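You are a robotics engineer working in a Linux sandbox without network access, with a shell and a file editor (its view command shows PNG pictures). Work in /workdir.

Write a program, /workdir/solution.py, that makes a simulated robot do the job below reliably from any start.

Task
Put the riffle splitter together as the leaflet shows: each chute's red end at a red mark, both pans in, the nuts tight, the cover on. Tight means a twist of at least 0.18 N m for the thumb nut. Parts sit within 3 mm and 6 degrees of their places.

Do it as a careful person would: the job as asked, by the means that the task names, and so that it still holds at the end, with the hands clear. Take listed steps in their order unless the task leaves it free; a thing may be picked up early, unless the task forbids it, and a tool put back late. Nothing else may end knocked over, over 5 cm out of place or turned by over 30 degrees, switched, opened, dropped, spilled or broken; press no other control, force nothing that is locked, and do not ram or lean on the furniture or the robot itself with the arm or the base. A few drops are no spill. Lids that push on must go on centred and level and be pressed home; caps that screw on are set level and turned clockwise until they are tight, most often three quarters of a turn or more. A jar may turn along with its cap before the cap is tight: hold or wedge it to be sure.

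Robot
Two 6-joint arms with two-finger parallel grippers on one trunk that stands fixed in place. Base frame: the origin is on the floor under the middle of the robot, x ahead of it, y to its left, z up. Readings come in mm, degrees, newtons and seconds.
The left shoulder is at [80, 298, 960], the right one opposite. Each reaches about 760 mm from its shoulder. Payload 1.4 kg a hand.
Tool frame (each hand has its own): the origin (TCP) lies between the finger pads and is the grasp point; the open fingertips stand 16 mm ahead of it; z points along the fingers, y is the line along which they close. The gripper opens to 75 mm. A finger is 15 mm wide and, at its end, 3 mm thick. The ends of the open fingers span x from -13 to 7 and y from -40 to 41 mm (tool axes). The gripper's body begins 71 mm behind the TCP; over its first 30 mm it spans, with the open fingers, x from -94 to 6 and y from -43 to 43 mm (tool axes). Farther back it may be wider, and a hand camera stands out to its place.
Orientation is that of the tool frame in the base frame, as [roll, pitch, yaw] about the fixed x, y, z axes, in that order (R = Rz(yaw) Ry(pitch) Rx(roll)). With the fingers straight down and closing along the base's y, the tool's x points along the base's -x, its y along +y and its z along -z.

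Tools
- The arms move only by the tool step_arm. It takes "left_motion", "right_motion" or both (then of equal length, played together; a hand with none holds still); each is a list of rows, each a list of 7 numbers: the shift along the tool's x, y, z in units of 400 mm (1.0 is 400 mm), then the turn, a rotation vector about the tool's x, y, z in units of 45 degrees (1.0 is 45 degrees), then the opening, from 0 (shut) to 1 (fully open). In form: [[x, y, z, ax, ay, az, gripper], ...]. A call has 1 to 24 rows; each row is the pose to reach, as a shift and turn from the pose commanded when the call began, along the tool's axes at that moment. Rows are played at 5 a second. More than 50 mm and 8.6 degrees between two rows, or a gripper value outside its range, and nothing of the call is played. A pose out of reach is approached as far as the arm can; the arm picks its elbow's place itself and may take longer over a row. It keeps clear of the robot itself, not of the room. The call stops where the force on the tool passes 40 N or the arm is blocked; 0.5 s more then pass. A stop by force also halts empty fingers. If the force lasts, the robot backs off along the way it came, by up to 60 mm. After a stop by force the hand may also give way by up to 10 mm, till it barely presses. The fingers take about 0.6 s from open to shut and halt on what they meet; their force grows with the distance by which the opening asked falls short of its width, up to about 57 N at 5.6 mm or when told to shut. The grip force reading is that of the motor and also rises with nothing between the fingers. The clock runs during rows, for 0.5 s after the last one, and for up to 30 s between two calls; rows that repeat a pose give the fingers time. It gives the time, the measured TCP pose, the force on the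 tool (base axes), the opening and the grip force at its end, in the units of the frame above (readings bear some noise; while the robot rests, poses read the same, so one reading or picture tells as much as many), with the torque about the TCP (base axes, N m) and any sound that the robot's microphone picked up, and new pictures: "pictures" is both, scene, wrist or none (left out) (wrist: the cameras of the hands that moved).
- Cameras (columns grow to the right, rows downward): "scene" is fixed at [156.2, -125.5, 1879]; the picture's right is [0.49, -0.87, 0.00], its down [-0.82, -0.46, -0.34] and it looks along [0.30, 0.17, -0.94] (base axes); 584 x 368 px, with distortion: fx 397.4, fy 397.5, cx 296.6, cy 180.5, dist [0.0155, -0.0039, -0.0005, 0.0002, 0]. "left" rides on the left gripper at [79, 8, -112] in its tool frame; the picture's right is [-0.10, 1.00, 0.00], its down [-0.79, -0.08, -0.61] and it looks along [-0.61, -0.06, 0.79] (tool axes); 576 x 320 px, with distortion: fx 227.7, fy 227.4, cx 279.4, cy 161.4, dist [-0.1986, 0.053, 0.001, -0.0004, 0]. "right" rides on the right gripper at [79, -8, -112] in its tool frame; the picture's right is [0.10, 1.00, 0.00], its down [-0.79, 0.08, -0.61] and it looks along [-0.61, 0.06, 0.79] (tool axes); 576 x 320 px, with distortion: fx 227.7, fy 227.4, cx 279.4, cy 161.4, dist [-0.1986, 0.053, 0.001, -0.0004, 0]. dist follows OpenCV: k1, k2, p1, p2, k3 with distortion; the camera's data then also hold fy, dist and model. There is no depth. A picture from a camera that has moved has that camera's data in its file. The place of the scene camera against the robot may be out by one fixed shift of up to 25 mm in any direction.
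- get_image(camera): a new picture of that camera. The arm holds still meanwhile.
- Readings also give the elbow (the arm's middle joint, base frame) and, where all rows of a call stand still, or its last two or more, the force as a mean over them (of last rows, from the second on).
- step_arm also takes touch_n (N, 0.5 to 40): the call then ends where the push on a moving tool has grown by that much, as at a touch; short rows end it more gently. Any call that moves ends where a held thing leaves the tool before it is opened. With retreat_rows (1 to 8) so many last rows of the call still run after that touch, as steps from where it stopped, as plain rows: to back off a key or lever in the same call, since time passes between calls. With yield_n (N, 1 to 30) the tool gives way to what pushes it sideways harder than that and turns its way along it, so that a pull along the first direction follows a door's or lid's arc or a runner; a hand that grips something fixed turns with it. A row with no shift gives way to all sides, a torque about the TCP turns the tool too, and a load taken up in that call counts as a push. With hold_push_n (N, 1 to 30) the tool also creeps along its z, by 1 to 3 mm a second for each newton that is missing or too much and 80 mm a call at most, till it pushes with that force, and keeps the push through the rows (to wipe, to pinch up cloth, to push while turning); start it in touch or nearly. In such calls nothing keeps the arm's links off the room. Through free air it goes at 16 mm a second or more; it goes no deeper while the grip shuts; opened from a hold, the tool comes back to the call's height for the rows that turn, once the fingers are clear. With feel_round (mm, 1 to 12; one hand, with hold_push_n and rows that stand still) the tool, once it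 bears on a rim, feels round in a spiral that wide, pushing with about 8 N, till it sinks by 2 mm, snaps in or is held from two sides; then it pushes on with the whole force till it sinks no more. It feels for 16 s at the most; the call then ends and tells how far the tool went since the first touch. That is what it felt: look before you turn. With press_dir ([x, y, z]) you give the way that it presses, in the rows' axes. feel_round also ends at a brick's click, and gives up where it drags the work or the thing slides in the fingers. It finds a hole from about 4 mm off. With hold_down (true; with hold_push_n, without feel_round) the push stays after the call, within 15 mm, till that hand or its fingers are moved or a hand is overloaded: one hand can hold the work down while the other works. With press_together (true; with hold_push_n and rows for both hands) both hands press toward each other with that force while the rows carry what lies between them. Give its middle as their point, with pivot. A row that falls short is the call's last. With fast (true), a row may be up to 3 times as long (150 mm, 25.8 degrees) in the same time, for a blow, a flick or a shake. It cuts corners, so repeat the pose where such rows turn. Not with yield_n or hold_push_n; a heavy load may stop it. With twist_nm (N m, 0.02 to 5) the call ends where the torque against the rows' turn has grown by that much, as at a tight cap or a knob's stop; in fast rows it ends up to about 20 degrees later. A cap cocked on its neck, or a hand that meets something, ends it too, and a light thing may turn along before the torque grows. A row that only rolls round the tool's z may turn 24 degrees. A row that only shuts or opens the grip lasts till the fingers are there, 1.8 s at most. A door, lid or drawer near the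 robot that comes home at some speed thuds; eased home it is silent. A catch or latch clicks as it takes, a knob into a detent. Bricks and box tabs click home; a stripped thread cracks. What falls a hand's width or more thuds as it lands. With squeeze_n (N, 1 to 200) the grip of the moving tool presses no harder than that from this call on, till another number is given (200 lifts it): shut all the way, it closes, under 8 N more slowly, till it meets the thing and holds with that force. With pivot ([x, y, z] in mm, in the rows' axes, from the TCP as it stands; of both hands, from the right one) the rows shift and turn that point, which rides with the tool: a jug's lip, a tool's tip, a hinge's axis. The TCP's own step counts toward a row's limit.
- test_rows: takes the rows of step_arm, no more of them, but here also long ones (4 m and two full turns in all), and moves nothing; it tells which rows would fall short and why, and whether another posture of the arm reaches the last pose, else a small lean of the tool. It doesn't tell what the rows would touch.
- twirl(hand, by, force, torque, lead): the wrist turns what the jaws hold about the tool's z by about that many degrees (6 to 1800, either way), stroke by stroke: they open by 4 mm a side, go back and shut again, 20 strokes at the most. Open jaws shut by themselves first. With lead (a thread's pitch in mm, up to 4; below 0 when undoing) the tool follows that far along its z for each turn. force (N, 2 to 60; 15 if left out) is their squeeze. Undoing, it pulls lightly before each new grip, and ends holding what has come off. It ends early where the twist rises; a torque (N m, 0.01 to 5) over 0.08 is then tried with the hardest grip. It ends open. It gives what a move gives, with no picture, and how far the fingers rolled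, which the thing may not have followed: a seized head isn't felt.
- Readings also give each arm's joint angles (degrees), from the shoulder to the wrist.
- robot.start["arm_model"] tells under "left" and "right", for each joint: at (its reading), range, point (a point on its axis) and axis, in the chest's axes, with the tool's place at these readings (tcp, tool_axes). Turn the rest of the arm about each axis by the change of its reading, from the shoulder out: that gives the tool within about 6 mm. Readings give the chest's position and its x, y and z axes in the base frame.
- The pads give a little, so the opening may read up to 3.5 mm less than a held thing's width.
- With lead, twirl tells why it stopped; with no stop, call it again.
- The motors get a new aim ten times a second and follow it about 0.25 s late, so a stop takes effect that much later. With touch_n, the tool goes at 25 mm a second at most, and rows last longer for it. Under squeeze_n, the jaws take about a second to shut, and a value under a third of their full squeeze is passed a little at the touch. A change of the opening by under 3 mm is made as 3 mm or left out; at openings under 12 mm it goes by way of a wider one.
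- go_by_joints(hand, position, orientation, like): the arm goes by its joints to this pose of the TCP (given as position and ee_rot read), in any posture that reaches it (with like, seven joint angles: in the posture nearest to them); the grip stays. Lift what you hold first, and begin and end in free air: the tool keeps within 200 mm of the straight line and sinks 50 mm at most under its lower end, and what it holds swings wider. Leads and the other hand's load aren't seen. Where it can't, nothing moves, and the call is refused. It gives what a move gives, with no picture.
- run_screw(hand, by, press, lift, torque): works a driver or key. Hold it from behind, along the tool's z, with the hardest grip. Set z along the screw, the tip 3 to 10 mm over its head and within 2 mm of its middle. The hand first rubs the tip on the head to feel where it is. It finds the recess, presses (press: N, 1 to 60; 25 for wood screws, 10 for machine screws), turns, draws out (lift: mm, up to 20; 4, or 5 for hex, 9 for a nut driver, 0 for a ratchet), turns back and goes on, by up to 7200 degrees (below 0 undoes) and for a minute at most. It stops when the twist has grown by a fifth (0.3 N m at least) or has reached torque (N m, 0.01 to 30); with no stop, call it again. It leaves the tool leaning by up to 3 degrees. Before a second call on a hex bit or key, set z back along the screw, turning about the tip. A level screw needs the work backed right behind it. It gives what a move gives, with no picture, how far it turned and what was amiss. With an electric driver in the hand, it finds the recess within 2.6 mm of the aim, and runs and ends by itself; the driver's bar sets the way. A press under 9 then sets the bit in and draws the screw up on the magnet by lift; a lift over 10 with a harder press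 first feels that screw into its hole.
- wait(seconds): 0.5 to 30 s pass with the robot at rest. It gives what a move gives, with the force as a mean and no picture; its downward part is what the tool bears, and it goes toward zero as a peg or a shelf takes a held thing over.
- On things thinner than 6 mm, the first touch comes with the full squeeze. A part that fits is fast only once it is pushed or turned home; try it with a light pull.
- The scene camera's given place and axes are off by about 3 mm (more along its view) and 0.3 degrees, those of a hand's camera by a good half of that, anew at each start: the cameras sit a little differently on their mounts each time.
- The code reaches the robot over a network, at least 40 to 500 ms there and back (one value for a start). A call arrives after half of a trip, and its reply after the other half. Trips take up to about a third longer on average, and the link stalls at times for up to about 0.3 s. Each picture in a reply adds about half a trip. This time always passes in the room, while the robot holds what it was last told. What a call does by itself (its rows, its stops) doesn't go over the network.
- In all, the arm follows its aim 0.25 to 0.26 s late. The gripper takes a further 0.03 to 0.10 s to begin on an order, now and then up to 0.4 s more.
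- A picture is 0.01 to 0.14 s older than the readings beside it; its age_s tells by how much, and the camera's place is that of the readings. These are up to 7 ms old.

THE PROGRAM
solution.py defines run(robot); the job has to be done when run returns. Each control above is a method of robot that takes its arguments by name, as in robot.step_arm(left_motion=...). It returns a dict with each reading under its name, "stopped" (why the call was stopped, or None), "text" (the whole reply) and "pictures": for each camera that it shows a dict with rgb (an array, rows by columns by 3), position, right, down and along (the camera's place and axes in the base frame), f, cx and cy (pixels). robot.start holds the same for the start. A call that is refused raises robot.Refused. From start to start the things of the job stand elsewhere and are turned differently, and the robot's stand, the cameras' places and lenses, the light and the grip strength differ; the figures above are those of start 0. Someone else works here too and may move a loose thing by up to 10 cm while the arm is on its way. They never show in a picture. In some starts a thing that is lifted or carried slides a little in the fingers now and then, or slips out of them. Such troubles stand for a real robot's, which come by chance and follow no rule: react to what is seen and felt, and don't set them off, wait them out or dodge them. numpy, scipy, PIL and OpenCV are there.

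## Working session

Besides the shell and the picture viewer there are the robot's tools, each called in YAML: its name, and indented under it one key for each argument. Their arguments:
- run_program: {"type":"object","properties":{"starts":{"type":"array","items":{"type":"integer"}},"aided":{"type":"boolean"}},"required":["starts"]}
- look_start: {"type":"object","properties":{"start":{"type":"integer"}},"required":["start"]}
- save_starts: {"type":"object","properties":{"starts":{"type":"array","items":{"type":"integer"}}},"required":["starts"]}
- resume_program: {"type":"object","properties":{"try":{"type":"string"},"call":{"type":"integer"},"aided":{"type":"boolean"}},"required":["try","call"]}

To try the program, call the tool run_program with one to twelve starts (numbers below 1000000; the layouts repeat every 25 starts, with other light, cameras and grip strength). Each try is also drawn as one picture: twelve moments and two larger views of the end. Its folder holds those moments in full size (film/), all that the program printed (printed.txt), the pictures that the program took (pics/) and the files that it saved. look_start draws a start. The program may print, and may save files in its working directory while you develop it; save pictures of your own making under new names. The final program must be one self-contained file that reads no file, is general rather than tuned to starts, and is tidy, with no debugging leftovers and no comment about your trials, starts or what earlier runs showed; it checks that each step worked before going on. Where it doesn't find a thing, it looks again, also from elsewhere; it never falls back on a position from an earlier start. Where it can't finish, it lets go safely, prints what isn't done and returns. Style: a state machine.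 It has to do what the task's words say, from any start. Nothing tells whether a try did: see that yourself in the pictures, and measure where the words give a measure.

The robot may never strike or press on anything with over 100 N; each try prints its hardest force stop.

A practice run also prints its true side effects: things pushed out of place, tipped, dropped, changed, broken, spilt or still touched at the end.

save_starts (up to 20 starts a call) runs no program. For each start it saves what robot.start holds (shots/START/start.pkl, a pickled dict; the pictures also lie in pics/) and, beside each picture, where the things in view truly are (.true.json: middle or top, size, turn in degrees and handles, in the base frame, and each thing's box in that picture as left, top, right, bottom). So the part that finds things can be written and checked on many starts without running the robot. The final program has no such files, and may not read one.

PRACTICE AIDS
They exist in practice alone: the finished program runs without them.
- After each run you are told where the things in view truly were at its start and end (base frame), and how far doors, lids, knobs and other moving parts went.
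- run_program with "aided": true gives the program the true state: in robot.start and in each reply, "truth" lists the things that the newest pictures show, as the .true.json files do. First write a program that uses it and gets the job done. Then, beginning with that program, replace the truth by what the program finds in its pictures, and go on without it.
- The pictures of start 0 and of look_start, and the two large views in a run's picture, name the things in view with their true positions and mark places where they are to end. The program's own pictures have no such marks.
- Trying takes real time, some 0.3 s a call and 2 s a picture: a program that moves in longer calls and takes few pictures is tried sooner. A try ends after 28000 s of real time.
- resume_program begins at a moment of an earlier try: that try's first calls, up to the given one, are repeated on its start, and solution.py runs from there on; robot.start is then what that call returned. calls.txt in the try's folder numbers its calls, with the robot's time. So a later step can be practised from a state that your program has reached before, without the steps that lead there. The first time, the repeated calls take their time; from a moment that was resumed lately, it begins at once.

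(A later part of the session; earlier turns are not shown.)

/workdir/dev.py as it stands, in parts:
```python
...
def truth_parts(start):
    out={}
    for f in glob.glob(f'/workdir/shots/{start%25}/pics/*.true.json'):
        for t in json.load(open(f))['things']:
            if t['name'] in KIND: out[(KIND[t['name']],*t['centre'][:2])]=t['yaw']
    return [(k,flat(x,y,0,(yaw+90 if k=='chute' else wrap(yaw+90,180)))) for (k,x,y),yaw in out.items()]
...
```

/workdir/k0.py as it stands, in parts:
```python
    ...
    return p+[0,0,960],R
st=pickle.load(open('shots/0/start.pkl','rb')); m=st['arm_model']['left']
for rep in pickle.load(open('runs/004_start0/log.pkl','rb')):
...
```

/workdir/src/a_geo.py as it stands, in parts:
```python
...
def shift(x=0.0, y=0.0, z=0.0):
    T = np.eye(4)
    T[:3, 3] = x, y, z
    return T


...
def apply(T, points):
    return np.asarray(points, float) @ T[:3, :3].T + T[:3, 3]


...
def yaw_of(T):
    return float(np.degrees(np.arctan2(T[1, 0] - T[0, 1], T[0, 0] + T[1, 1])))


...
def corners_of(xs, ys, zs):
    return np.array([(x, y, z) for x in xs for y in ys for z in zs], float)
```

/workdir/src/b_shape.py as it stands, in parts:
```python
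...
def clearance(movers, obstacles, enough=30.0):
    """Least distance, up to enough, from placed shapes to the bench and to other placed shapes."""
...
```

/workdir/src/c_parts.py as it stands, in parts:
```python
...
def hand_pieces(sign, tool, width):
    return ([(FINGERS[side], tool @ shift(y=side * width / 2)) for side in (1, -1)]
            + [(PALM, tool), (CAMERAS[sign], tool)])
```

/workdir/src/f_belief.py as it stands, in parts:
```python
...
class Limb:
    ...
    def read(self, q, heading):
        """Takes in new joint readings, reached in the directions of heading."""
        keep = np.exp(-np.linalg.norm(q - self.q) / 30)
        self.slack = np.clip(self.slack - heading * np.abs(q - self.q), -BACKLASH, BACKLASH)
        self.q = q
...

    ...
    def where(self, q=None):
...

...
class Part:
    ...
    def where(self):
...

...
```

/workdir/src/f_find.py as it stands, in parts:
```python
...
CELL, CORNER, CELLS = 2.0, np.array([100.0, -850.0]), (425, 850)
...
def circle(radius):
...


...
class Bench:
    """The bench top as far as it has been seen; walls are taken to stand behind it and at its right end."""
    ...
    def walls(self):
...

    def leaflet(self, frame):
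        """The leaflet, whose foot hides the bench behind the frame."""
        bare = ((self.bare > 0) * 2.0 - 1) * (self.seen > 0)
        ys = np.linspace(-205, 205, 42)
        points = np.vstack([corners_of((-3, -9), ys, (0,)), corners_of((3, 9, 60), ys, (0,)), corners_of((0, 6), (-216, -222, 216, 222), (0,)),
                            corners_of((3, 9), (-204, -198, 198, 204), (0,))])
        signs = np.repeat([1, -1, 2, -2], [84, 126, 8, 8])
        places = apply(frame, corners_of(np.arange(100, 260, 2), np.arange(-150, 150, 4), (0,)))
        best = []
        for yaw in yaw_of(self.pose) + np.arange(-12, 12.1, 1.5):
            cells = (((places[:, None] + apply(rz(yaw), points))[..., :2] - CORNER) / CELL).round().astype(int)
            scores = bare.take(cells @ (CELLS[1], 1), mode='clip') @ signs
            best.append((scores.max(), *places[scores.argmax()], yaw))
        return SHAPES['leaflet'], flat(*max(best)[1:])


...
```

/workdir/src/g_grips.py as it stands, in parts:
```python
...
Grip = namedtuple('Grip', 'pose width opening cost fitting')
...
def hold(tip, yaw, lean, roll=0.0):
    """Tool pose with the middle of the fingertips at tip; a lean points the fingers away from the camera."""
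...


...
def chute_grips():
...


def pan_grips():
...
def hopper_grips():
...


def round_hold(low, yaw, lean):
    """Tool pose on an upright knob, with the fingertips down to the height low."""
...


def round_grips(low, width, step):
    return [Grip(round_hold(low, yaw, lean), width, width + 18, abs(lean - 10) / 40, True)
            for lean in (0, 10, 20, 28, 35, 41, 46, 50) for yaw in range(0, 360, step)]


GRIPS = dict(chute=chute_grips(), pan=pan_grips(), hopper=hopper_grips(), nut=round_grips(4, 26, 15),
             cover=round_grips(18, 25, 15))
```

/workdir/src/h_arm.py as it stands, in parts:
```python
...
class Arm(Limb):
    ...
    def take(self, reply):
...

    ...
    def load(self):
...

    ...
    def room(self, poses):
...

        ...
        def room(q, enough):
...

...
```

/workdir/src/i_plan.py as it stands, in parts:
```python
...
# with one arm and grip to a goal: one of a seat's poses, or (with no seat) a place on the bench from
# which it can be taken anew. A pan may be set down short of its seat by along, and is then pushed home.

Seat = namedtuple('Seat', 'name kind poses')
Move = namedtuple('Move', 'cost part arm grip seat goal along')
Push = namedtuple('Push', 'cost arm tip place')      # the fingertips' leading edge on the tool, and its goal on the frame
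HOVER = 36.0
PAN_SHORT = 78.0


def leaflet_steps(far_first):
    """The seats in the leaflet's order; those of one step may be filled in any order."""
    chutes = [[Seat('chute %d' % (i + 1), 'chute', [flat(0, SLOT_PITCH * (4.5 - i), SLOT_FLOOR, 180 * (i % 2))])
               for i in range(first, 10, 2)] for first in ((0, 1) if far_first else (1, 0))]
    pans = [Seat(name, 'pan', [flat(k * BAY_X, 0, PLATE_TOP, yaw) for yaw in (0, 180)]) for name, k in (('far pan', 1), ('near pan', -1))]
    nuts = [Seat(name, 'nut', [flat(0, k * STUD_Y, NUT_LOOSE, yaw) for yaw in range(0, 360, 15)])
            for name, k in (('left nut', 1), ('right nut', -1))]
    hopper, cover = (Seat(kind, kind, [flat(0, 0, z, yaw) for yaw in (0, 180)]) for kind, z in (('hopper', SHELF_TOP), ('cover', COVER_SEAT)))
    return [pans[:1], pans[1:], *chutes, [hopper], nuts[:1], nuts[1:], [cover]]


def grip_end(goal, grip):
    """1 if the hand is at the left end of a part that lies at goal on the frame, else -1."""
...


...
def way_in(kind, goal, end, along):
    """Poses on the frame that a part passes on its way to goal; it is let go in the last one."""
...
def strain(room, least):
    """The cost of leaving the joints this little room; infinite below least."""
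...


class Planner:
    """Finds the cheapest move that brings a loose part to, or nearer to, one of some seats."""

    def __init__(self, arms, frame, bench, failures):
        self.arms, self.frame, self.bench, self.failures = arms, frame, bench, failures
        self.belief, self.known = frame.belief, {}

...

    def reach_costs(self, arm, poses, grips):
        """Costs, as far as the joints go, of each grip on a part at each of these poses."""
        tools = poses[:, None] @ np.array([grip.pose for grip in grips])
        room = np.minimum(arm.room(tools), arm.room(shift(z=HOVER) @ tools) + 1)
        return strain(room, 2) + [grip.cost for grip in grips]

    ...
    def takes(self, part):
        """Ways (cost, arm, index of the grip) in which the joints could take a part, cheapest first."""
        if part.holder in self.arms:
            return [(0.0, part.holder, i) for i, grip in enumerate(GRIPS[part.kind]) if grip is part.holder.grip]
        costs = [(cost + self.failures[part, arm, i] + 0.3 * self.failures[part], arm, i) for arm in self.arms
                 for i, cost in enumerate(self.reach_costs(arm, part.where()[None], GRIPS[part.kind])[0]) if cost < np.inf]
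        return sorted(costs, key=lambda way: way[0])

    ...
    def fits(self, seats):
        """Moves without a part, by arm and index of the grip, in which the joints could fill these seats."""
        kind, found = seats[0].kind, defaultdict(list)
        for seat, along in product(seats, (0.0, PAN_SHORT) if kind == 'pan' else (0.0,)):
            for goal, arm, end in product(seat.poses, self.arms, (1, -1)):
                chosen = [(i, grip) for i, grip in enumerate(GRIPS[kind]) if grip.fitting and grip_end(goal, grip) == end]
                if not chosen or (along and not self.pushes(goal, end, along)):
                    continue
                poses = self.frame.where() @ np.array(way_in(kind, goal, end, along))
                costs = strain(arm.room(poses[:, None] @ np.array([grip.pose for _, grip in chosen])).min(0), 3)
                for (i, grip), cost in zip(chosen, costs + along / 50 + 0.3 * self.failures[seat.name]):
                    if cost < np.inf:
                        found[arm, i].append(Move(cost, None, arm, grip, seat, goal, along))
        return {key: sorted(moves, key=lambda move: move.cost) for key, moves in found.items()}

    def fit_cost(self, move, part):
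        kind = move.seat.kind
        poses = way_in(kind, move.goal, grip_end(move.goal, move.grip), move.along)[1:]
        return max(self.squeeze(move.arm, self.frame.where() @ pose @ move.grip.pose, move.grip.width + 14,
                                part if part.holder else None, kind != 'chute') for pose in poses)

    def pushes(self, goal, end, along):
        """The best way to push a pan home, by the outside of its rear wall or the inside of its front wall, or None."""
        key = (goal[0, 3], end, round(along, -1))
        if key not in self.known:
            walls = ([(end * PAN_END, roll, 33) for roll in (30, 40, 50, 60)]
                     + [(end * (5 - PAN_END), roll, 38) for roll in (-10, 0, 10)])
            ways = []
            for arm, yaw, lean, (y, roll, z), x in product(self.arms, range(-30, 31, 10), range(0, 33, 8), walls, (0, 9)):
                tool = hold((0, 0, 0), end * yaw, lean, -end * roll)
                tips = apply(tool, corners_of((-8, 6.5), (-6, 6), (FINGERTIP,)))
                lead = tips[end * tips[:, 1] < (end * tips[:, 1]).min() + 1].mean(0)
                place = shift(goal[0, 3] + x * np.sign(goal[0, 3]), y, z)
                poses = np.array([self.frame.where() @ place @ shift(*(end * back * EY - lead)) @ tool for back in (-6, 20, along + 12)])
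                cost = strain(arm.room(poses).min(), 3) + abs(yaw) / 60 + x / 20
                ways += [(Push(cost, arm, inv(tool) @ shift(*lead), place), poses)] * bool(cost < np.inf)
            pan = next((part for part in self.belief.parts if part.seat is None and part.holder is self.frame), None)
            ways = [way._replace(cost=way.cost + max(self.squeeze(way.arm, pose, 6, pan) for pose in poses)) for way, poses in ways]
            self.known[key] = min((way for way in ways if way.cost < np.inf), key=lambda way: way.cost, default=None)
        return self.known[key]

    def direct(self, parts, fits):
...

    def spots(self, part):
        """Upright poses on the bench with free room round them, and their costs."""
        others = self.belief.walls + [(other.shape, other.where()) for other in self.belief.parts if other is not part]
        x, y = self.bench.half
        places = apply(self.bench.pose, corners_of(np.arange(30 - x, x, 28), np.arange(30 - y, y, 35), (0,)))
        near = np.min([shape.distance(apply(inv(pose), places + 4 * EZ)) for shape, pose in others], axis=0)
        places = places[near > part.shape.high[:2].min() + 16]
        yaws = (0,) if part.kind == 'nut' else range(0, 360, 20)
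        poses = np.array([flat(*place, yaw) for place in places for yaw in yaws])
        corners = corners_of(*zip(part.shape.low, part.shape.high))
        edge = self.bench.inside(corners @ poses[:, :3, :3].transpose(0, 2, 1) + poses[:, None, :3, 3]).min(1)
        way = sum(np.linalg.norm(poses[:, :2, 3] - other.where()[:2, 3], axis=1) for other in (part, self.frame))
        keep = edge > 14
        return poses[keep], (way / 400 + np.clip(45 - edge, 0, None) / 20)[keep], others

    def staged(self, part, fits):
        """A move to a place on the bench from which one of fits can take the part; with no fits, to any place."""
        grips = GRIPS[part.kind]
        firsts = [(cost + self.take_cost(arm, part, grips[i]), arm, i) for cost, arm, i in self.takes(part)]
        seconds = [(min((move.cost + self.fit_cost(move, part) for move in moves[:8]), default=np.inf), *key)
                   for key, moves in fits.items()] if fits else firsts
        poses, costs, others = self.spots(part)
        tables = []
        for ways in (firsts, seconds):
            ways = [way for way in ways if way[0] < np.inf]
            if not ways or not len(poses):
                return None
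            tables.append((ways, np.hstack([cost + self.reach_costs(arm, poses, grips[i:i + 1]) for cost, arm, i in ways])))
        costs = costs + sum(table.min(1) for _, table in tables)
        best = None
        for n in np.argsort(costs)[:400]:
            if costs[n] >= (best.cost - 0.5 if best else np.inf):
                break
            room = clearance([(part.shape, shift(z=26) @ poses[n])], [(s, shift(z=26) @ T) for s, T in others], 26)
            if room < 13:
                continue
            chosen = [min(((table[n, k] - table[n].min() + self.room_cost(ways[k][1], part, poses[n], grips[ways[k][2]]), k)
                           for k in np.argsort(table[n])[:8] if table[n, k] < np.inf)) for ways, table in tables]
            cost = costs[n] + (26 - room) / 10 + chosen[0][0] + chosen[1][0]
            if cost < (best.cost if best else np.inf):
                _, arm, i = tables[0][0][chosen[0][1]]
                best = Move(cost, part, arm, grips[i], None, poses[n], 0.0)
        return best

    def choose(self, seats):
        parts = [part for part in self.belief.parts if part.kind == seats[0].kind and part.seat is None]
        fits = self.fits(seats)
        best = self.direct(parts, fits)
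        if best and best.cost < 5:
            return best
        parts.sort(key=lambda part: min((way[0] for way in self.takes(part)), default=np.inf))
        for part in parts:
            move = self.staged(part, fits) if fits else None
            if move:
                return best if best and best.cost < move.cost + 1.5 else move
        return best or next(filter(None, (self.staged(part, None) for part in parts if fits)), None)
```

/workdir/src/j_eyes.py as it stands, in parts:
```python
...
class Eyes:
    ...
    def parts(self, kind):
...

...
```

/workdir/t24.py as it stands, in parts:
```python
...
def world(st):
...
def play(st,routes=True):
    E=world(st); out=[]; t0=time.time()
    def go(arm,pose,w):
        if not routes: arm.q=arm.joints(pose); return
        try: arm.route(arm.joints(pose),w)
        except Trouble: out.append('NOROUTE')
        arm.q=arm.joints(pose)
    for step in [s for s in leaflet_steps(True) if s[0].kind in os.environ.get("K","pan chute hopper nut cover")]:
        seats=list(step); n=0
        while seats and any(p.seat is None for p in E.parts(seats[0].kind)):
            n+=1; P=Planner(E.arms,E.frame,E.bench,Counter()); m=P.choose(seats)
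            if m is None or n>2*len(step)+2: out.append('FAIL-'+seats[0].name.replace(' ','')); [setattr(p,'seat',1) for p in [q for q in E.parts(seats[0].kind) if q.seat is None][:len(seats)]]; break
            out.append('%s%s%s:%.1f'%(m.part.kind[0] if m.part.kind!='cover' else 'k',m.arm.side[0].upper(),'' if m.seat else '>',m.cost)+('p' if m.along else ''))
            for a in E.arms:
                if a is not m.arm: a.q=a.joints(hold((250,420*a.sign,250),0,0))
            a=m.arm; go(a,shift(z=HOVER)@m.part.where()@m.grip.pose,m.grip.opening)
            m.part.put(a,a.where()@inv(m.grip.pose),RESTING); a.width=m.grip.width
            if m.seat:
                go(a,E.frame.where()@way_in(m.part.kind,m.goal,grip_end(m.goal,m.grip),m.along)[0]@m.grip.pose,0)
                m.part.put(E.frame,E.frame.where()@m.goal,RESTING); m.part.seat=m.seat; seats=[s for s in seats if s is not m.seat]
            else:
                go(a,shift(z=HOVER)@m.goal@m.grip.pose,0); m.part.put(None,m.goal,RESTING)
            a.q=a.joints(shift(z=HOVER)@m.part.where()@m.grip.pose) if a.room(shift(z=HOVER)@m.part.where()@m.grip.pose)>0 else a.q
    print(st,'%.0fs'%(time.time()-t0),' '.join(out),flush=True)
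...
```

View /workdir/tmp/a.png

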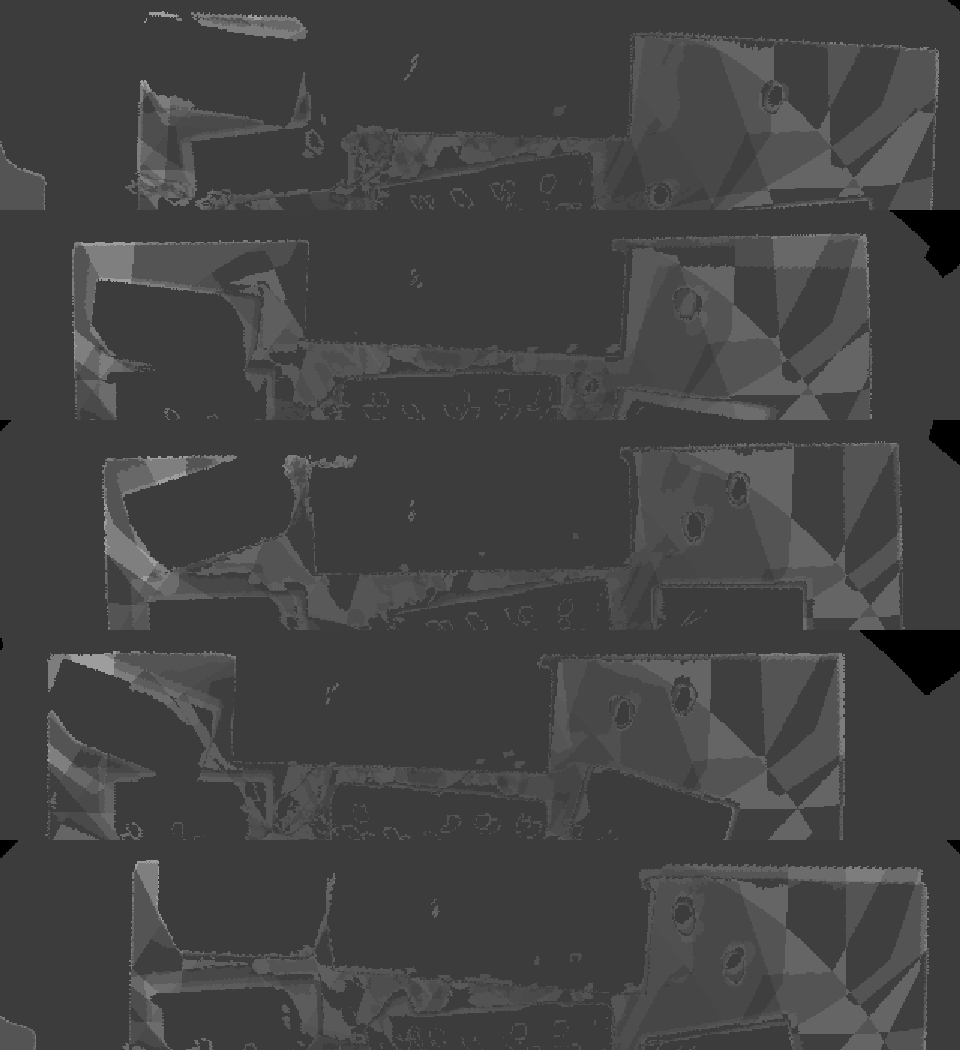

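```bash
cd /workdir && python - <<'E'
s=open('src/f_find.py').read()
a=s.index("        bare = ((self.bare > 0) * 2.0 - 1)"); b=s.index("        places = apply(frame, corners_of(np.arange(100")
s=s[:a]+"""        xs, ys = np.linspace(5, 100, 14), np.linspace(-200, 200, 28)
        outside, inside = (np.vstack([corners_of(-k * np.array([3, 9]), ys, (0,)),
                                      corners_of(xs, np.outer((1, -1), 211 + k * np.array([3, 9])).ravel(), (0,))]) for k in (1, -1))
        points, signs = np.vstack([outside, inside]), np.repeat([1, -1], len(inside))
"""+s[b:]
s=s.replace("scores = bare.take(cells @ (CELLS[1], 1), mode='clip') @ signs","scores = (self.bare > 0).take(cells @ (CELLS[1], 1), mode='clip') @ signs")
s=s.replace("np.arange(-12, 12.1, 1.5)","np.arange(-9, 9.1, 1.5)")
open('src/f_find.py','w').write(s)
E
cat > t28.py <<'E'
exec(open('/workdir/dev.py').read())
for d in sorted(glob.glob('runs/01[67]_start*'),key=lambda d:int(d.split('start')[-1])):
    S=pickle.load(open(d+'/state.pkl','rb'))
    if 'seen' not in S: continue
    b=Bench(); b.seen,b.bare=S['seen'],S['bare']; b.pose,b.half=S['bench']; t=time.time()
    S['leaflet']=L=b.leaflet(S['parts'][0][1])[1]; pickle.dump(S,open(d+'/state.pkl','wb'))
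    U=inv(b.pose)@L
    print(d.split('start')[-1],(U[:2,3]+b.half*(-1,1)).round(),round(yaw_of(U)),end=' | ')
print(time.time()-t)
E
python t28.py; seq 0 24 | K="pan hopper nut" xargs -P2 -n1 python t24.py | sort -n
```

```text
0 [-142.  568.] 0 | 1 [-142.  622.] 0 | 2 [-145.  559.] -3 | 3 [-140.  561.] 0 | 4 [-148.  560.] 0 | 5 [-144.  562.] 0 | 6 [-140.  562.] 0 | 7 [-139.  564.] 0 | 8 [-146.  545.] -3 | 9 [-161.  571.] 0 | 10 [-145.  551.] 0 | 11 [-148.  563.] -3 | 12 [-140.  551.] 0 | 14 [-147.  602.] -3 | 15 [-147.  562.] 0 | 16 [-140.  561.] 0 | 17 [-159.  561.] -2 | 18 [-140.  562.] 0 | 19 [-146.  561.] 2 | 21 [-141.  569.] -2 | 22 [-136.  573.] 0 | 23 [-147.  589.] -4 | 24 [-159.  555.] 3 | 0.5813944339752197
0 12s pL:3.2p pL:0.9 hR:0.4 nR>:3.7 nL:0.9 nR:1.1
1 22s pL>:3.2 pL>:2.1 pL>:2.1 pL>:2.1 FAIL-farpan pL:0.6 hR:0.2 nR:1.1 nR:2.0
2 11s pL:3.2p pL:0.9 hR:0.2 nR:1.6 nR:4.6
3 24s pL>:1.8 pL>:1.8 pL>:1.8 pL>:1.8 FAIL-farpan pL:0.9 hR:0.1 nR:4.8 nR:1.0
4 16s pL>:2.8 pL>:2.7 pL>:2.7 pL>:2.7 FAIL-farpan pL:0.9 hR:0.5 nR>:4.3 nL:1.2 nR:5.3
5 13s pL>:8.9 pL:4.4p pL:0.8 hR:0.4 nR>:4.1 nL:0.9 nR:3.9
6 10s pL:3.4p pL:0.9 hR:0.2 nR:2.3 nR:4.5
7 11s pL:4.8p pL:1.5 hR:0.0 nR:1.2 FAIL-rightnut
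8 13s pL:3.2p pL:0.9 hR:0.2 nR>:3.7 nL:0.7 nR:2.1
9 10s pL:3.3p pL:0.6 hR:0.2 nR:1.2 FAIL-rightnut
10 10s pL:4.1p pL:2.9 hR:0.1 nR:1.1 FAIL-rightnut
11 10s pL:3.6p pL:0.7 hR:0.2 nR:1.1 nR:3.6
12 11s pL:3.2p pL:1.2 hR:0.2 nR:1.2 nR:1.1
13 10s pL:3.6p pL:0.9 hR:0.4 nR>:3.9 nL:0.9
14 24s pL>:3.0 pL>:2.9 pL>:2.9 pL>:2.9 FAIL-farpan pL:0.6 hR:0.3 nR>:8.1 nL:1.1 nR:6.0
15 10s pL:5.0p pL:0.6 hR:0.0 nR:1.2 FAIL-rightnut
16 13s pL>:3.7 pL:3.2p pL:0.6 hR:0.4 nR>:3.2 nL:0.9 nR:1.0
17 13s pL:3.2p pL:0.9 hR:0.0 nR:3.0 FAIL-rightnut
18 12s pL:2.9p pL:0.6 hR:0.0 nR:2.1 nR:1.4
19 13s pL:2.3p pL:0.8 hR:0.2 nR>:4.0 nL:1.0 nR:3.5
20 11s pL:3.2p pL:0.8 hR:0.1 nR:4.4 nR:3.6
21 10s pL:3.4p pL:0.7 hR:0.5 nR>:4.2 nL:1.0 nR:1.4
22 11s pL:3.3p pL:1.9 hR:0.4 nR>:5.4 nL:0.9 FAIL-rightnut
23 23s pL>:1.9 pL>:1.9 pL>:1.9 pL>:1.9 FAIL-farpan pL:2.9 hR:0.2 nR:1.1 nR:4.4
24 19s pL>:3.5 pL>:3.5 pL>:3.5 pL>:3.5 FAIL-farpan pL:2.9 hR:0.4 nR>:4.8 nL:1.1 nR:3.8
```

```bash
cd /workdir && cat > topmap.py <<'E'
def topmap(E,extra=(),sc=.5,title=''):
    im=np.full((int(560*sc),int(1150*sc),3),255,np.uint8)
    P=lambda p:np.c_[(530-p[:,1])*sc,(860-p[:,0])*sc].round().astype(np.int32)
    x,y=E.bench.half; cv2.fillConvexPoly(im,cv2.convexHull(P(apply(E.bench.pose,corners_of((-x,x),(-y,y),(0,))))),(170,200,230))
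    for (s,T),c in [(E.belief.walls[1],(200,200,200))]+[((p.shape,p.where()),dict(frame=(200,100,0),nut=(0,0,0)).get(p.kind,(120,120,120))) for p in E.belief.parts]:
        cv2.fillConvexPoly(im,cv2.convexHull(P(apply(T,s.skin))),c)
        if s is SHAPES['chute']: cv2.circle(im,tuple(P(apply(T,[[22,0,50]]))[0]),2,(0,0,255),-1)
    for s,T in extra: cv2.polylines(im,[cv2.convexHull(P(apply(T,s.skin)))],True,(0,160,0),1)
    cv2.putText(im,title,(5,20),0,.6,(0,0,255),2); return im
E
cat > t29.py <<'E'
exec(open('/workdir/t24.py').read().split("def gname")[0]); exec(open('topmap.py').read())
o=[topmap(world(st),title=str(st)) for st in eval(sys.argv[1])]; o+=[o[0]*0]*(len(o)%2)
cv2.imwrite('tmp/a.png',np.vstack([np.hstack(o[i:i+2]) for i in range(0,len(o),2)]))
E
python t29.py "1,3,4,14,23,24"
```

```text
(no output)
```

View /workdir/tmp/a.png

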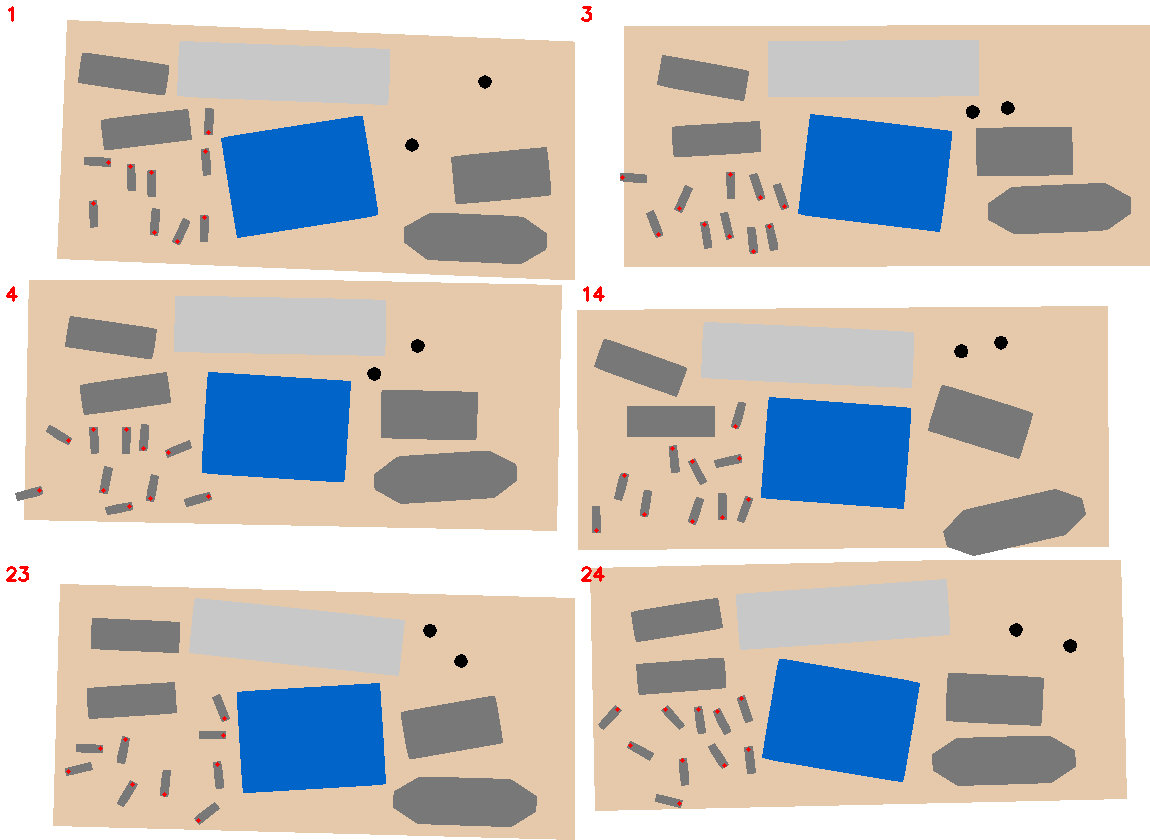

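```bash
cd /workdir && python - <<'E'
s=open('src/i_plan.py').read()
s=s.replace("Push = namedtuple('Push', 'cost arm tip place')      # the fingertips' leading edge on the tool, and its goal on the frame",
"Push = namedtuple('Push', 'cost arm tip place tools')    # the fingertips' leading edge, its goal on the frame, the tool's way")
a=s.index("    def __init__(self, arms, frame, bench, failures):"); b=s.index("    def reach_costs")
s=s[:a]+'''    def __init__(self, arms, frame, bench, failures, lenient=False):
        self.arms, self.frame, self.bench, self.failures = arms, frame, bench, failures
        self.belief, self.known = frame.belief, {}
        self.movable = [part for part in self.belief.parts if lenient and part.holder is None and part is not frame]

    def squeeze(self, arm, tool, opening, part, fingers=True):
        """The cost of how near the hand comes to things other than part; infinite if too near to one that has to stay."""
        key = (arm, (tool * 100).round().astype(int).tobytes(), opening, part)
        if key not in self.known:
            pieces = hand_pieces(arm.sign, tool, opening)
            fixed = [(other.shape, other.where()) for other in self.belief.parts if other is not part and other not in self.movable]
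            body = clearance(pieces[2:], self.belief.walls + fixed, 16)
            tips = clearance(pieces[:2], self.belief.walls + fixed, 7) if fingers and body > 4 else 7
            self.known[key] = (np.inf if body < 4 or tips < 1.5 else
                               (16 - body) ** 2 / 50 + (7 - tips) ** 2 / 15 + 3 * len(self.in_the_way(pieces, part)))
        return self.known[key]

    def in_the_way(self, pieces, part):
        return [other for other in self.movable if other is not part and clearance(pieces, [(other.shape, other.where())], 4) < 4]

'''+s[b:]
s=s.replace("ways += [(Push(cost, arm, inv(tool) @ shift(*lead), place), poses)] * bool(cost < np.inf)","ways += [Push(cost, arm, inv(tool) @ shift(*lead), place, poses)] * bool(cost < np.inf)")
s=s.replace("for pose in poses)) for way, poses in ways]","for pose in way.tools)) for way in ways]")
open('src/i_plan.py','w').write(s)
E
cat > t30.py <<'E'
exec(open('/workdir/t24.py').read().split("def gname")[0])
st=int(sys.argv[1]); E=world(st); seat=leaflet_steps(True)[0][0]; out=[]
for len_ in (False,True):
  P=Planner(E.arms,E.frame,E.bench,Counter(),len_); arm=E.arms[0]
  for along in (0,78,104,125):
    best=(np.inf,)
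    for goal in seat.poses:
        for g in GRIPS['pan']:
            if g.fitting and grip_end(goal,g)==1:
                poses=way_in('pan',goal,1,min(along,78)); 
                if along>78: poses=[shift(y=along-78,z=z)@goal@shift(y=78*goal[1,1]) for z in (30,8)]
                r=min(arm.room(E.frame.where()@p@g.pose) for p in poses)
                if r>3: best=min(best,(float(strain(r,3))+max(P.squeeze(arm,E.frame.where()@p@g.pose,16,None) for p in poses[1:]),))
    p=P.pushes(seat.poses[0],1,along) if along else None
    out.append('%d:%.1f/%s'%(along,best[0],'%s%.1f z%d'%(p.arm.side[0],p.cost,p.place[2,3]) if p else '-'))
  out.append('||')
print(st,E.frame.pose[:2,3].round(),round(yaw_of(E.frame.pose)),*out)
E
echo 1 3 4 14 23 24 5 7 15 10 | xargs -P2 -n1 python t30.py
```

```text
3 [515. -70.] -7 0:inf/- 78:inf/l2.8 z33 104:0.5/l2.9 z33 125:0.0/- || 0:inf/- 78:inf/l2.8 z33 104:0.5/l3.3 z33 125:0.0/l3.3 z33 ||
1 [508. -69.] 9 0:inf/- 78:inf/r3.3 z38 104:inf/l1.6 z33 125:0.0/l1.6 z33 || 0:inf/- 78:3.5/l3.0 z33 104:3.0/l1.6 z33 125:0.0/l1.6 z33 ||
4 [566. -21.] -4 0:inf/- 78:inf/- 104:inf/- 125:inf/- || 0:inf/- 78:inf/l5.0 z33 104:inf/l5.7 z33 125:3.0/l6.5 z33 ||
14 [515.   8.] -4 0:inf/- 78:0.5/- 104:inf/- 125:inf/- || 0:inf/- 78:0.5/l3.3 z33 104:3.0/l3.3 z33 125:3.0/l3.3 z33 ||
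23 [505. -92.] 3 0:inf/- 78:inf/r2.9 z38 104:inf/l1.9 z33 125:0.0/l1.9 z33 || 0:inf/- 78:4.6/r2.9 z38 104:3.0/l1.9 z33 125:0.0/l1.9 z33 ||
24 [540.  -1.] -10 0:inf/- 78:inf/- 104:1.6/- 125:0.0/- || 0:inf/- 78:inf/- 104:1.6/- 125:0.0/- ||
5 [544.  16.] -2 0:inf/- 78:1.7/- 104:inf/- 125:inf/l3.1 z33 || 0:inf/- 78:1.7/l3.3 z33 104:3.5/l3.4 z33 125:3.0/l3.1 z33 ||
7 [504. -90.] 1 0:inf/- 78:2.1/r2.8 z38 104:inf/r3.0 z38 125:inf/l1.9 z33 || 0:inf/- 78:2.1/r2.8 z38 104:3.1/r3.0 z38 125:3.0/l1.9 z33 ||
15 [492. -83.] 3 0:inf/- 78:0.5/l1.9 z33 104:0.5/r2.9 z38 125:0.8/l2.6 z33 || 0:inf/- 78:0.5/l1.9 z33 104:0.0/r2.9 z38 125:3.0/l3.0 z33 ||
10 [496. -71.] 6 0:inf/- 78:0.5/l1.6 z33 104:0.0/l1.9 z33 125:0.0/l3.5 z33 || 0:inf/- 78:0.5/l1.1 z33 104:0.0/l1.9 z33 125:0.0/l3.0 z33 ||
```

```bash
cd /workdir && cat > t31.py <<'E'
exec(open('/workdir/t24.py').read().split("def gname")[0])
st=int(sys.argv[1]); E=world(st); far,near=[s[0] for s in leaflet_steps(True)[:2]]; out=[]
def show(m): return '-' if m is None else '%s%s:%.1f%s'%(m.arm.side[0],'' if m.seat else '>',m.cost,'p' if m.along else '')
P=Planner(E.arms,E.frame,E.bench,Counter()); m=P.direct(E.parts('pan'),P.fits([far])); out.append(show(m))
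m=P.choose([near]); out.append(show(m)); m.part.put(E.frame,E.frame.where()@m.goal,RESTING); m.part.seat=near
for l in (False,True):
    P=Planner(E.arms,E.frame,E.bench,Counter(),l); m2=P.direct([m.part],P.fits([far])); out.append(show(m2))
    if m2 and m2.along: p=P.pushes(m2.goal,grip_end(m2.goal,m2.grip),m2.along); out.append('push %s %.1f z%d'%(p.arm.side[0],p.cost,p.place[2,3]))
print(st,E.frame.pose[:2,3].round(),round(yaw_of(E.frame.pose)),*out)
E
seq 0 24 | xargs -P2 -n1 python t31.py | sort -n
```

```text
0 [515.  31.] -3 l:3.2p l:0.9 r:7.9p push r 1.3 z33 r:7.9p push r 0.1 z33
1 [508. -69.] 9 - l:0.9 r:7.9p push r 2.4 z33 r:7.9p push r 2.4 z33
2 [492. -70.] 10 l:3.2p l:0.9 r:7.9p push r 2.2 z33 r:7.9p push r 2.2 z33
3 [515. -70.] -7 - l:0.8 r:7.9p push r 0.1 z33 r:7.9p push r 0.1 z33
4 [566. -21.] -4 - l:0.9 r:9.4p push r 1.0 z33 r:9.4p push r 0.5 z33
5 [544.  16.] -2 - l:0.8 r:8.5p push r 1.0 z33 l:8.2p push l 3.3 z33
6 [504. -70.] 2 l:3.4p l:0.6 r:7.9p push r 0.6 z33 r:7.9p push r 0.6 z33
7 [504. -90.] 1 l:4.8p l:1.0 r:7.9p push r 0.4 z33 r:7.9p push r 0.4 z33
8 [511. -13.] 1 l:3.2p l:0.6 l:7.9p push l 2.6 z33 l:7.9p push l 2.6 z33
9 [500. -91.] 9 l:3.3p l:0.9 r:7.9p push r 2.6 z33 r:7.9p push r 2.6 z33
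10 [496. -71.] 6 l:4.1p l:3.9 l:7.9p push l 1.6 z33 l:7.9p push l 1.1 z33
11 [505. -64.] 10 l:3.6p l:0.7 r:7.9p push r 3.4 z33 r:7.9p push r 3.4 z33
12 [500. -52.] 8 l:3.2p l:0.9 l:7.9p push l 1.6 z33 l:7.9p push l 0.6 z33
13 [533.  -6.] 1 l:3.6p l:0.9 r:7.9p push r 0.6 z33 r:7.9p push r 0.4 z33
14 [515.   8.] -4 - l:0.6 r:7.9p push r 0.9 z33 r:7.9p push r 0.1 z33
15 [492. -83.] 3 l:5.0p l:0.6 l:7.9p push l 1.9 z33 l:7.9p push l 1.9 z33
16 [526.  44.] -3 - l:0.6 r:8.1p push r 0.3 z33 r:8.1p push r 0.1 z33
17 [483. -40.] -5 l:3.2p l:0.9 l:7.9p push r 2.3 z38 l:7.9p push r 2.3 z38
18 [472. -44.] 0 l:2.9p l:0.8 r:7.9p push r 0.8 z33 r:7.9p push r 0.8 z33
19 [482.  19.] 0 l:2.3p l:0.9 l:7.9p push l 0.5 z33 l:7.9p push l 0.1 z33
20 [499. -50.] 0 l:3.2p l:0.8 l:7.9p push r 2.9 z38 l:7.9p push r 2.9 z38
21 [541.  17.] 2 l:3.4p l:0.7 l:7.9p push l 2.1 z33 l:7.9p push l 1.3 z33
22 [530.  12.] 0 l:3.3p l:0.9 l:7.9p push l 0.6 z33 l:7.9p push l 0.3 z33
23 [505. -92.] 3 - l:0.9 r:7.9p push r 2.0 z33 r:7.9p push r 2.0 z33
24 [540.  -1.] -10 - l:0.9 r:7.9p push r 0.1 z33 r:7.9p push r 0.1 z33
```

```bash
cd /workdir && python - <<'E'
s=open('src/i_plan.py').read()
s=s.replace("""        self.movable = [part""","""        self.grips = {kind: grips + [arm.grip._replace(pose=inv(arm.load().pose)) for arm in arms if arm.load() and arm.load().kind == kind]
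                      for kind, grips in GRIPS.items()}
        self.movable = [part""")
s=s.replace("""            return [(0.0, part.holder, i) for i, grip in enumerate(GRIPS[part.kind]) if grip is part.holder.grip]
        costs = [(cost + self.failures[part, arm, i] + 0.3 * self.failures[part], arm, i) for arm in self.arms
                 for i, cost in enumerate(self.reach_costs(arm, part.where()[None], GRIPS[part.kind])[0]) if cost < np.inf]
""","""            return [(0.0, part.holder, len(GRIPS[part.kind]))]
        costs = [(cost + self.failures[part, arm, id(grip)] + 0.3 * self.failures[part], arm, i) for arm in self.arms
                 for i, (grip, cost) in enumerate(zip(grips, self.reach_costs(arm, part.where()[None], grips)[0])) if cost < np.inf]
""")
s=s.replace("""        if part.holder in self.arms:
            return [(0.0""","""        grips = GRIPS[part.kind]
        if part.holder in self.arms:
            return [(0.0""").replace("len(GRIPS[part.kind]))]","len(grips))]")
s=s.replace("chosen = [(i, grip) for i, grip in enumerate(GRIPS[kind])","chosen = [(i, grip) for i, grip in enumerate(self.grips[kind])")
s=s.replace('''    def spots(self, part):
        """Upright poses on the bench with free room round them, and their costs."""
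        others = self.belief.walls + [(other.shape, other.where()) for other in self.belief.parts if other is not part]
''','''    def spots(self, part, others):
        """Upright poses on the bench with free room round them, and their costs."""
''')
s=s.replace("np.clip(45 - edge, 0, None) / 20)[keep], others","np.clip(45 - edge, 0, None) / 20)[keep]")
s=s.replace('''    def staged(self, part, fits):''','''    def staged(self, part, fits, keep_out=()):''')
s=s.replace('''        grips = GRIPS[part.kind]
        firsts =''','''        grips = self.grips[part.kind]
        others = [*self.belief.walls, *keep_out] + [(other.shape, other.where()) for other in self.belief.parts if other is not part]
        firsts =''')
s=s.replace("poses, costs, others = self.spots(part)","poses, costs = self.spots(part, others)")
a=s.index("    def choose(self, seats):")
s=s[:a]+'''    def choose(self, seats, parts):
        fits = self.fits(seats)
        best = self.direct(parts, fits)
        if not fits or best and best.cost < 5:
            return best
        parts = sorted(parts, key=lambda part: min((way[0] for way in self.takes(part)), default=np.inf))
        move = next(filter(None, (self.staged(part, fits) for part in parts)), None)
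        return move if move and not (best and best.cost < move.cost + 1.5) else best

    def clearing(self, seats, parts):
        """A move that takes a loose part out of the way of one that brings a part to these seats."""
        lenient = Planner(self.arms, self.frame, self.bench, self.failures, lenient=True)
        move = lenient.choose(seats, parts)
        if not move:
            return None
        poses, end = [move.part.where(), shift(z=HOVER) @ move.part.where()], grip_end(move.goal, move.grip)
        poses += list(self.frame.where() @ way_in(move.part.kind, move.goal, end, move.along)) if move.seat else [move.goal]
        hand = [piece for pose in poses for piece in hand_pieces(move.arm.sign, pose @ move.grip.pose, move.grip.opening)]
        if move.along:
            push = lenient.pushes(move.goal, end, move.along)
            hand += [piece for tool in push.tools for piece in hand_pieces(push.arm.sign, tool, PUSH_OPENING)]
        return next(filter(None, (self.staged(part, None, hand) for part in lenient.in_the_way(hand, move.part))), None)

    def next_move(self, seats, spare):
        """The next move toward filling one of seats; an empty spare seat may serve to pass a part from arm to arm."""
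        held = [arm.load() for arm in self.arms if arm.load()]
        if held:
            return held[0].kind == seats[0].kind and self.choose(seats, held) or self.staged(held[0], None)
        parts = [part for part in self.belief.parts if part.kind == seats[0].kind and part.seat in (None, *spare)]
        loose = [part for part in parts if not part.seat]
        return (self.choose(seats, parts) or self.clearing(seats, parts)
                or (self.choose(spare, loose) if spare and loose == parts else None))
'''
s=s.replace("self.squeeze(way.arm, pose, 6, pan)","self.squeeze(way.arm, pose, PUSH_OPENING, pan)")
s=s.replace("PAN_SHORT = 78.0\n","PAN_SHORT = 78.0\nPUSH_OPENING = 6.0\n")
s=s.replace("Seat = namedtuple('Seat', 'name kind poses')\n","""class Seat:
    def __init__(self, name, kind, poses):
        self.name, self.kind, self.poses = name, kind, poses


""").replace("pushed home.\n\nclass","pushed home.\n\n\nclass")
open('src/i_plan.py','w').write(s)
s=open('t24.py').read()
s=s.replace("""    for step in [s for s in leaflet_steps(True) if""","""    STEPS=leaflet_steps(True)
    for step in [s for s in STEPS if""").replace("m=P.choose(seats)","m=P.next_move(seats,STEPS[1] if step is STEPS[0] else [])")
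s=s.replace("n>2*len(step)+2","n>2*len(step)+4").replace("a.width=m.grip.width","a.width=m.grip.width; m.part.seat=None")
open('t24.py','w').write(s)
E
echo 1 3 4 5 7 9 10 14 15 16 17 22 23 24 | K="pan hopper nut cover" xargs -P2 -n1 python t24.py | sort -n
```

```text
1 17s cL>:1.9 pL:3.2p pL:0.9 hR:0.2 nR:1.1 nR:2.0 kR:0.5
3 26s pL:0.8 pR:7.9p pL:1.0 hR:0.1 nR:4.8 nR:1.0 kR:0.5
4 36s pL:0.9 pR:9.4p cL>:1.9 pL:5.2 hR:0.5 nR>:4.3 nL:1.2 nR:5.3 kR:0.8
5 12s pL>:8.9 pL:4.4p pL:0.8 hR:0.4 nR>:4.1 nL:0.9 nR:3.9 kR:0.8
7 10s pL:4.8p pL:1.5 hR:0.0 nR:1.2 kR>:0.8 nR:2.0 kR:0.3
9 15s pL:3.3p pL:0.6 hR:0.2 nR:1.2 kR>:1.1 nR:3.8 kR:0.3
10 11s pL:4.1p pL:2.9 hR:0.1 nR:1.1 FAIL-rightnut kR:0.3
14 18s cL>:2.8 pL:3.2p pL:0.6 hR:0.3 nR>:8.1 nL:1.1 nR:6.0 kR:0.6
15 11s pL:5.0p pL:0.6 hR:0.0 nR:1.2 FAIL-rightnut kR:0.2
16 24s pL:0.6 pR:8.1p pL:0.9 hR:0.4 nR>:3.2 nL:0.9 nR:1.0 kR:0.8
17 17s pL:3.2p pL:0.9 hR:0.0 nR:3.0 kR>:1.4 nR:5.8 kR:0.5
22 14s pL:3.3p pL:1.9 hR:0.4 nR>:5.4 nL:0.9 kR>:2.3 nR:4.7 kR:0.7
23 16s cL>:5.4 pL:4.4p pL:0.8 hR:0.2 nR:1.1 nR:4.4 kR:0.4
24 21s pL:0.9 pR:7.9p pL:1.0 hR:0.4 nR>:4.8 nL:1.1 nR:3.8 kR:0.7
```

```bash
cd /workdir && python - <<'E'
s=open('src/i_plan.py').read()
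s=s.replace("if not chosen or (along and not self.pushes(goal, end, along)):","if not chosen:")
a=s.index("    def fit_cost"); b=s.index("    def pushes")
s=s[:a]+'''    def fit_cost(self, move, part):
        end = grip_end(move.goal, move.grip)
        cost = max(self.squeeze(move.arm, self.frame.where() @ pose @ move.grip.pose, move.grip.width + RELEASE, part, part.kind != 'chute')
                   for pose in way_in(part.kind, move.goal, end, move.along)[1:])
        if move.along and cost < np.inf:
            push = self.pushes(part, move.goal, end, move.along)
            cost += push.cost / 4 if push else np.inf
        return cost

'''+s[b:]
s=s.replace("def pushes(self, goal, end, along):","def pushes(self, pan, goal, end, along):").replace("key = (goal[0, 3], end, round(along, -1))","key = (pan, goal[0, 3], end, along)")
s=s.replace("            pan = next((part for part in self.belief.parts if part.seat is None and part.holder is self.frame), None)\n","")
s=s.replace("lenient.pushes(move.goal,","lenient.pushes(move.part, move.goal,")
s=s.replace("PUSH_OPENING = 6.0\n","PUSH_OPENING = 6.0\nRELEASE = 14.0        # by which the fingers open to let go of a fitted part\n")
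open('src/i_plan.py','w').write(s)
E
cat > t32.py <<'E'
exec(open('/workdir/t24.py').read().split("def gname")[0])
for st in (10,15):
    E=world(st); arm=E.arms[1]; P=Planner(E.arms,E.frame,E.bench,Counter(),True)
    print(st,'leaf',E.belief.walls[1][1][:2,3].round(),'bench',E.bench.pose[:2,3].round(),E.bench.half.round(),arm.errors[:6], [T[:2,3] for k,T in truth_parts(st) if k=='nut'])
    for n in E.parts('nut'):
        print(' nut',n.pose[:3,3].round(),np.hypot(n.pose[0,3]-60,n.pose[1,3]+300).round())
        for lean in (41,46,50):
            r=[(arm.room(n.pose@round_hold(4,y,lean)),arm.room(shift(z=36)@n.pose@round_hold(4,y,lean)),y) for y in range(-30,31,5)]
            b=max(r); pc=hand_pieces(-1,n.pose@round_hold(4,b[2],lean),44)
            print('   ',lean,np.round(b,1),[round(clearance([p],E.belief.walls,30),1) for p in pc])
E
python t32.py
```

```text
10 leaf [661. -72.] bench [563. -93.] [243. 531.] [ 0.44  0.89 -0.18 -1.69 -0.08  2.5 ] [array([ 724., -325.])]
 nut [ 734. -317.   -0.] 674.0
    41 [-99. -99.  30.] [np.float64(-14.9), np.float64(4.9), np.float64(-20.3), np.float64(29.3)]
    46 [3.6 3.3 0. ] [np.float64(-7.5), np.float64(5.1), np.float64(-10.5), np.float64(16.2)]
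    50 [7.5 7.5 0. ] [np.float64(-7.5), np.float64(5.3), np.float64(-10.5), np.float64(5.7)]
 nut [ 655. -339.    0.] 597.0
    41 [15.8 15.6 -5. ] [np.float64(4.9), np.float64(4.9), np.float64(14.9), np.float64(29.3)]
    46 [18.4 18.3 -5. ] [np.float64(5.1), np.float64(5.1), np.float64(24.8), np.float64(16.2)]
    50 [20.1 20.1 -5. ] [np.float64(5.3), np.float64(5.3), 30, np.float64(5.7)]
15 leaf [666. -75.] bench [ 567. -104.] [245. 532.] [-1.79  0.13  0.14 -0.58 -2.8  -0.27] [array([ 651., -322.])]
 nut [ 656. -328.   -0.] 597.0
    41 [15.7 15.4 -5. ] [np.float64(4.9), np.float64(4.9), np.float64(14.8), np.float64(29.3)]
    46 [18.3 18.1 -5. ] [np.float64(5.1), np.float64(5.1), np.float64(24.8), np.float64(16.2)]
    50 [20. 20. -5.] [np.float64(5.3), np.float64(5.3), 30, np.float64(5.7)]
 nut [ 750. -380.   -0.] 695.0
    41 [-99. -99.  30.] [np.float64(4.9), np.float64(4.9), np.float64(7.3), np.float64(29.3)]
    46 [-99. -99.  30.] [np.float64(5.1), np.float64(5.1), np.float64(15.6), np.float64(16.2)]
    50 [ 0.3  0.2 -5. ] [np.float64(5.3), np.float64(5.3), 30, np.float64(5.6)]
```

```bash
cd /workdir && python - <<'E'
import pickle
r=pickle.load(open('/workdir/shots/0/start.pkl','rb'))
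print([j['range'] for j in r['arm_model']['right']['joints']] if 'joints' in r['arm_model']['right'] else r['arm_model']['right'])
s=open('src/g_grips.py').read()
s=s.replace('''GRIPS = dict(chute=chute_grips(), pan=pan_grips(), hopper=hopper_grips(), nut=round_grips(4, 26, 15),
             cover=round_grips(18, 25, 15))
''','''def nut_grips():
    """Besides the plain ones, grips that fetch a nut from the end of the reach or from beside something."""
    return round_grips(4, 26) + [Grip(hold((x, 0, low + lean / 8), yaw, lean, roll), 26, 40, cost, False)
                                 for lean in (35, 41, 46, 50) for yaw in range(-40, 41, 5)
                                 for x, low, roll, cost in ((1, 3, 0, 2), *((3, 5, roll, abs(roll) / 5) for roll in (-16, -9, 9, 16)))]


GRIPS = dict(chute=chute_grips(), pan=pan_grips(), hopper=hopper_grips(), nut=nut_grips(), cover=round_grips(18, 25))
''').replace("def round_grips(low, width, step):","def round_grips(low, width):").replace("range(0, 360, step)]","range(0, 360, 15)]")
open('src/g_grips.py','w').write(s)
E
echo 10 15 16 14 5 3 | K="pan hopper nut cover" xargs -P2 -n1 python t24.py | sort -n
```

```text
{'at': [-18.69, 6.73, 0.0, 99.08, 74.99, 90.57, -18.21], 'range': [[-148.0, 173.0], [-88.0, 118.0], [0.0, 0.0], [2.0, 175.0], [-88.0, 88.0], [2.0, 178.0], [-118.0, 118.0]], 'point': [[60.0, -300.0, -40.9], [79.0, -306.4, 0.0], [79.0, -306.4, 0.0], [108.3, -316.3, 262.2], [347.1, -397.1, 253.2], [383.5, -409.4, 178.6], [345.5, -396.9, 143.9]], 'axis': [[0.0, 0.0, 1.0], [0.3204, 0.9473, 0.0], [0.0, 0.0, 0.0], [0.3204, 0.9473, 0.0], [0.3204, 0.9473, 0.0], [-0.9472, 0.3204, 0.014], [-0.0165, -0.005, -0.9999]], 'slides': [False, False, False, False, False, False, False], 'tcp': [299.3, -397.2, 13.6], 'tool_axes': [[-0.9998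, 0.0084, 0.0164], [0.0083, 1.0, -0.0051], [-0.0165, -0.005, -0.9999]]}
3 13s pL:0.8 pR:7.9p pL:1.0 hR:0.1 nR:4.8 nR:1.0 kR:0.5
5 3s pL:5.0p pL:0.8 hR:0.4 nR>:4.1 nL:0.9 nR:3.9 kR:0.8
10 6s pL:4.6p pL:2.9 hR:0.1 nR:1.1 FAIL-rightnut kR:0.3
14 11s cL>:2.8 pL:3.6p pL:0.6 hR:0.3 nR>:8.1 nL:1.1 nR:6.0 kR:0.6
15 14s pL:5.1p pL:0.6 hR:0.0 nR:1.2 kR>:1.5 nR>:14.3 nR:0.6 kR:0.2
16 4s pL:3.7p pL:0.6 hR:0.4 nR>:3.2 nL:0.9 nR:1.0 kR:0.8
```

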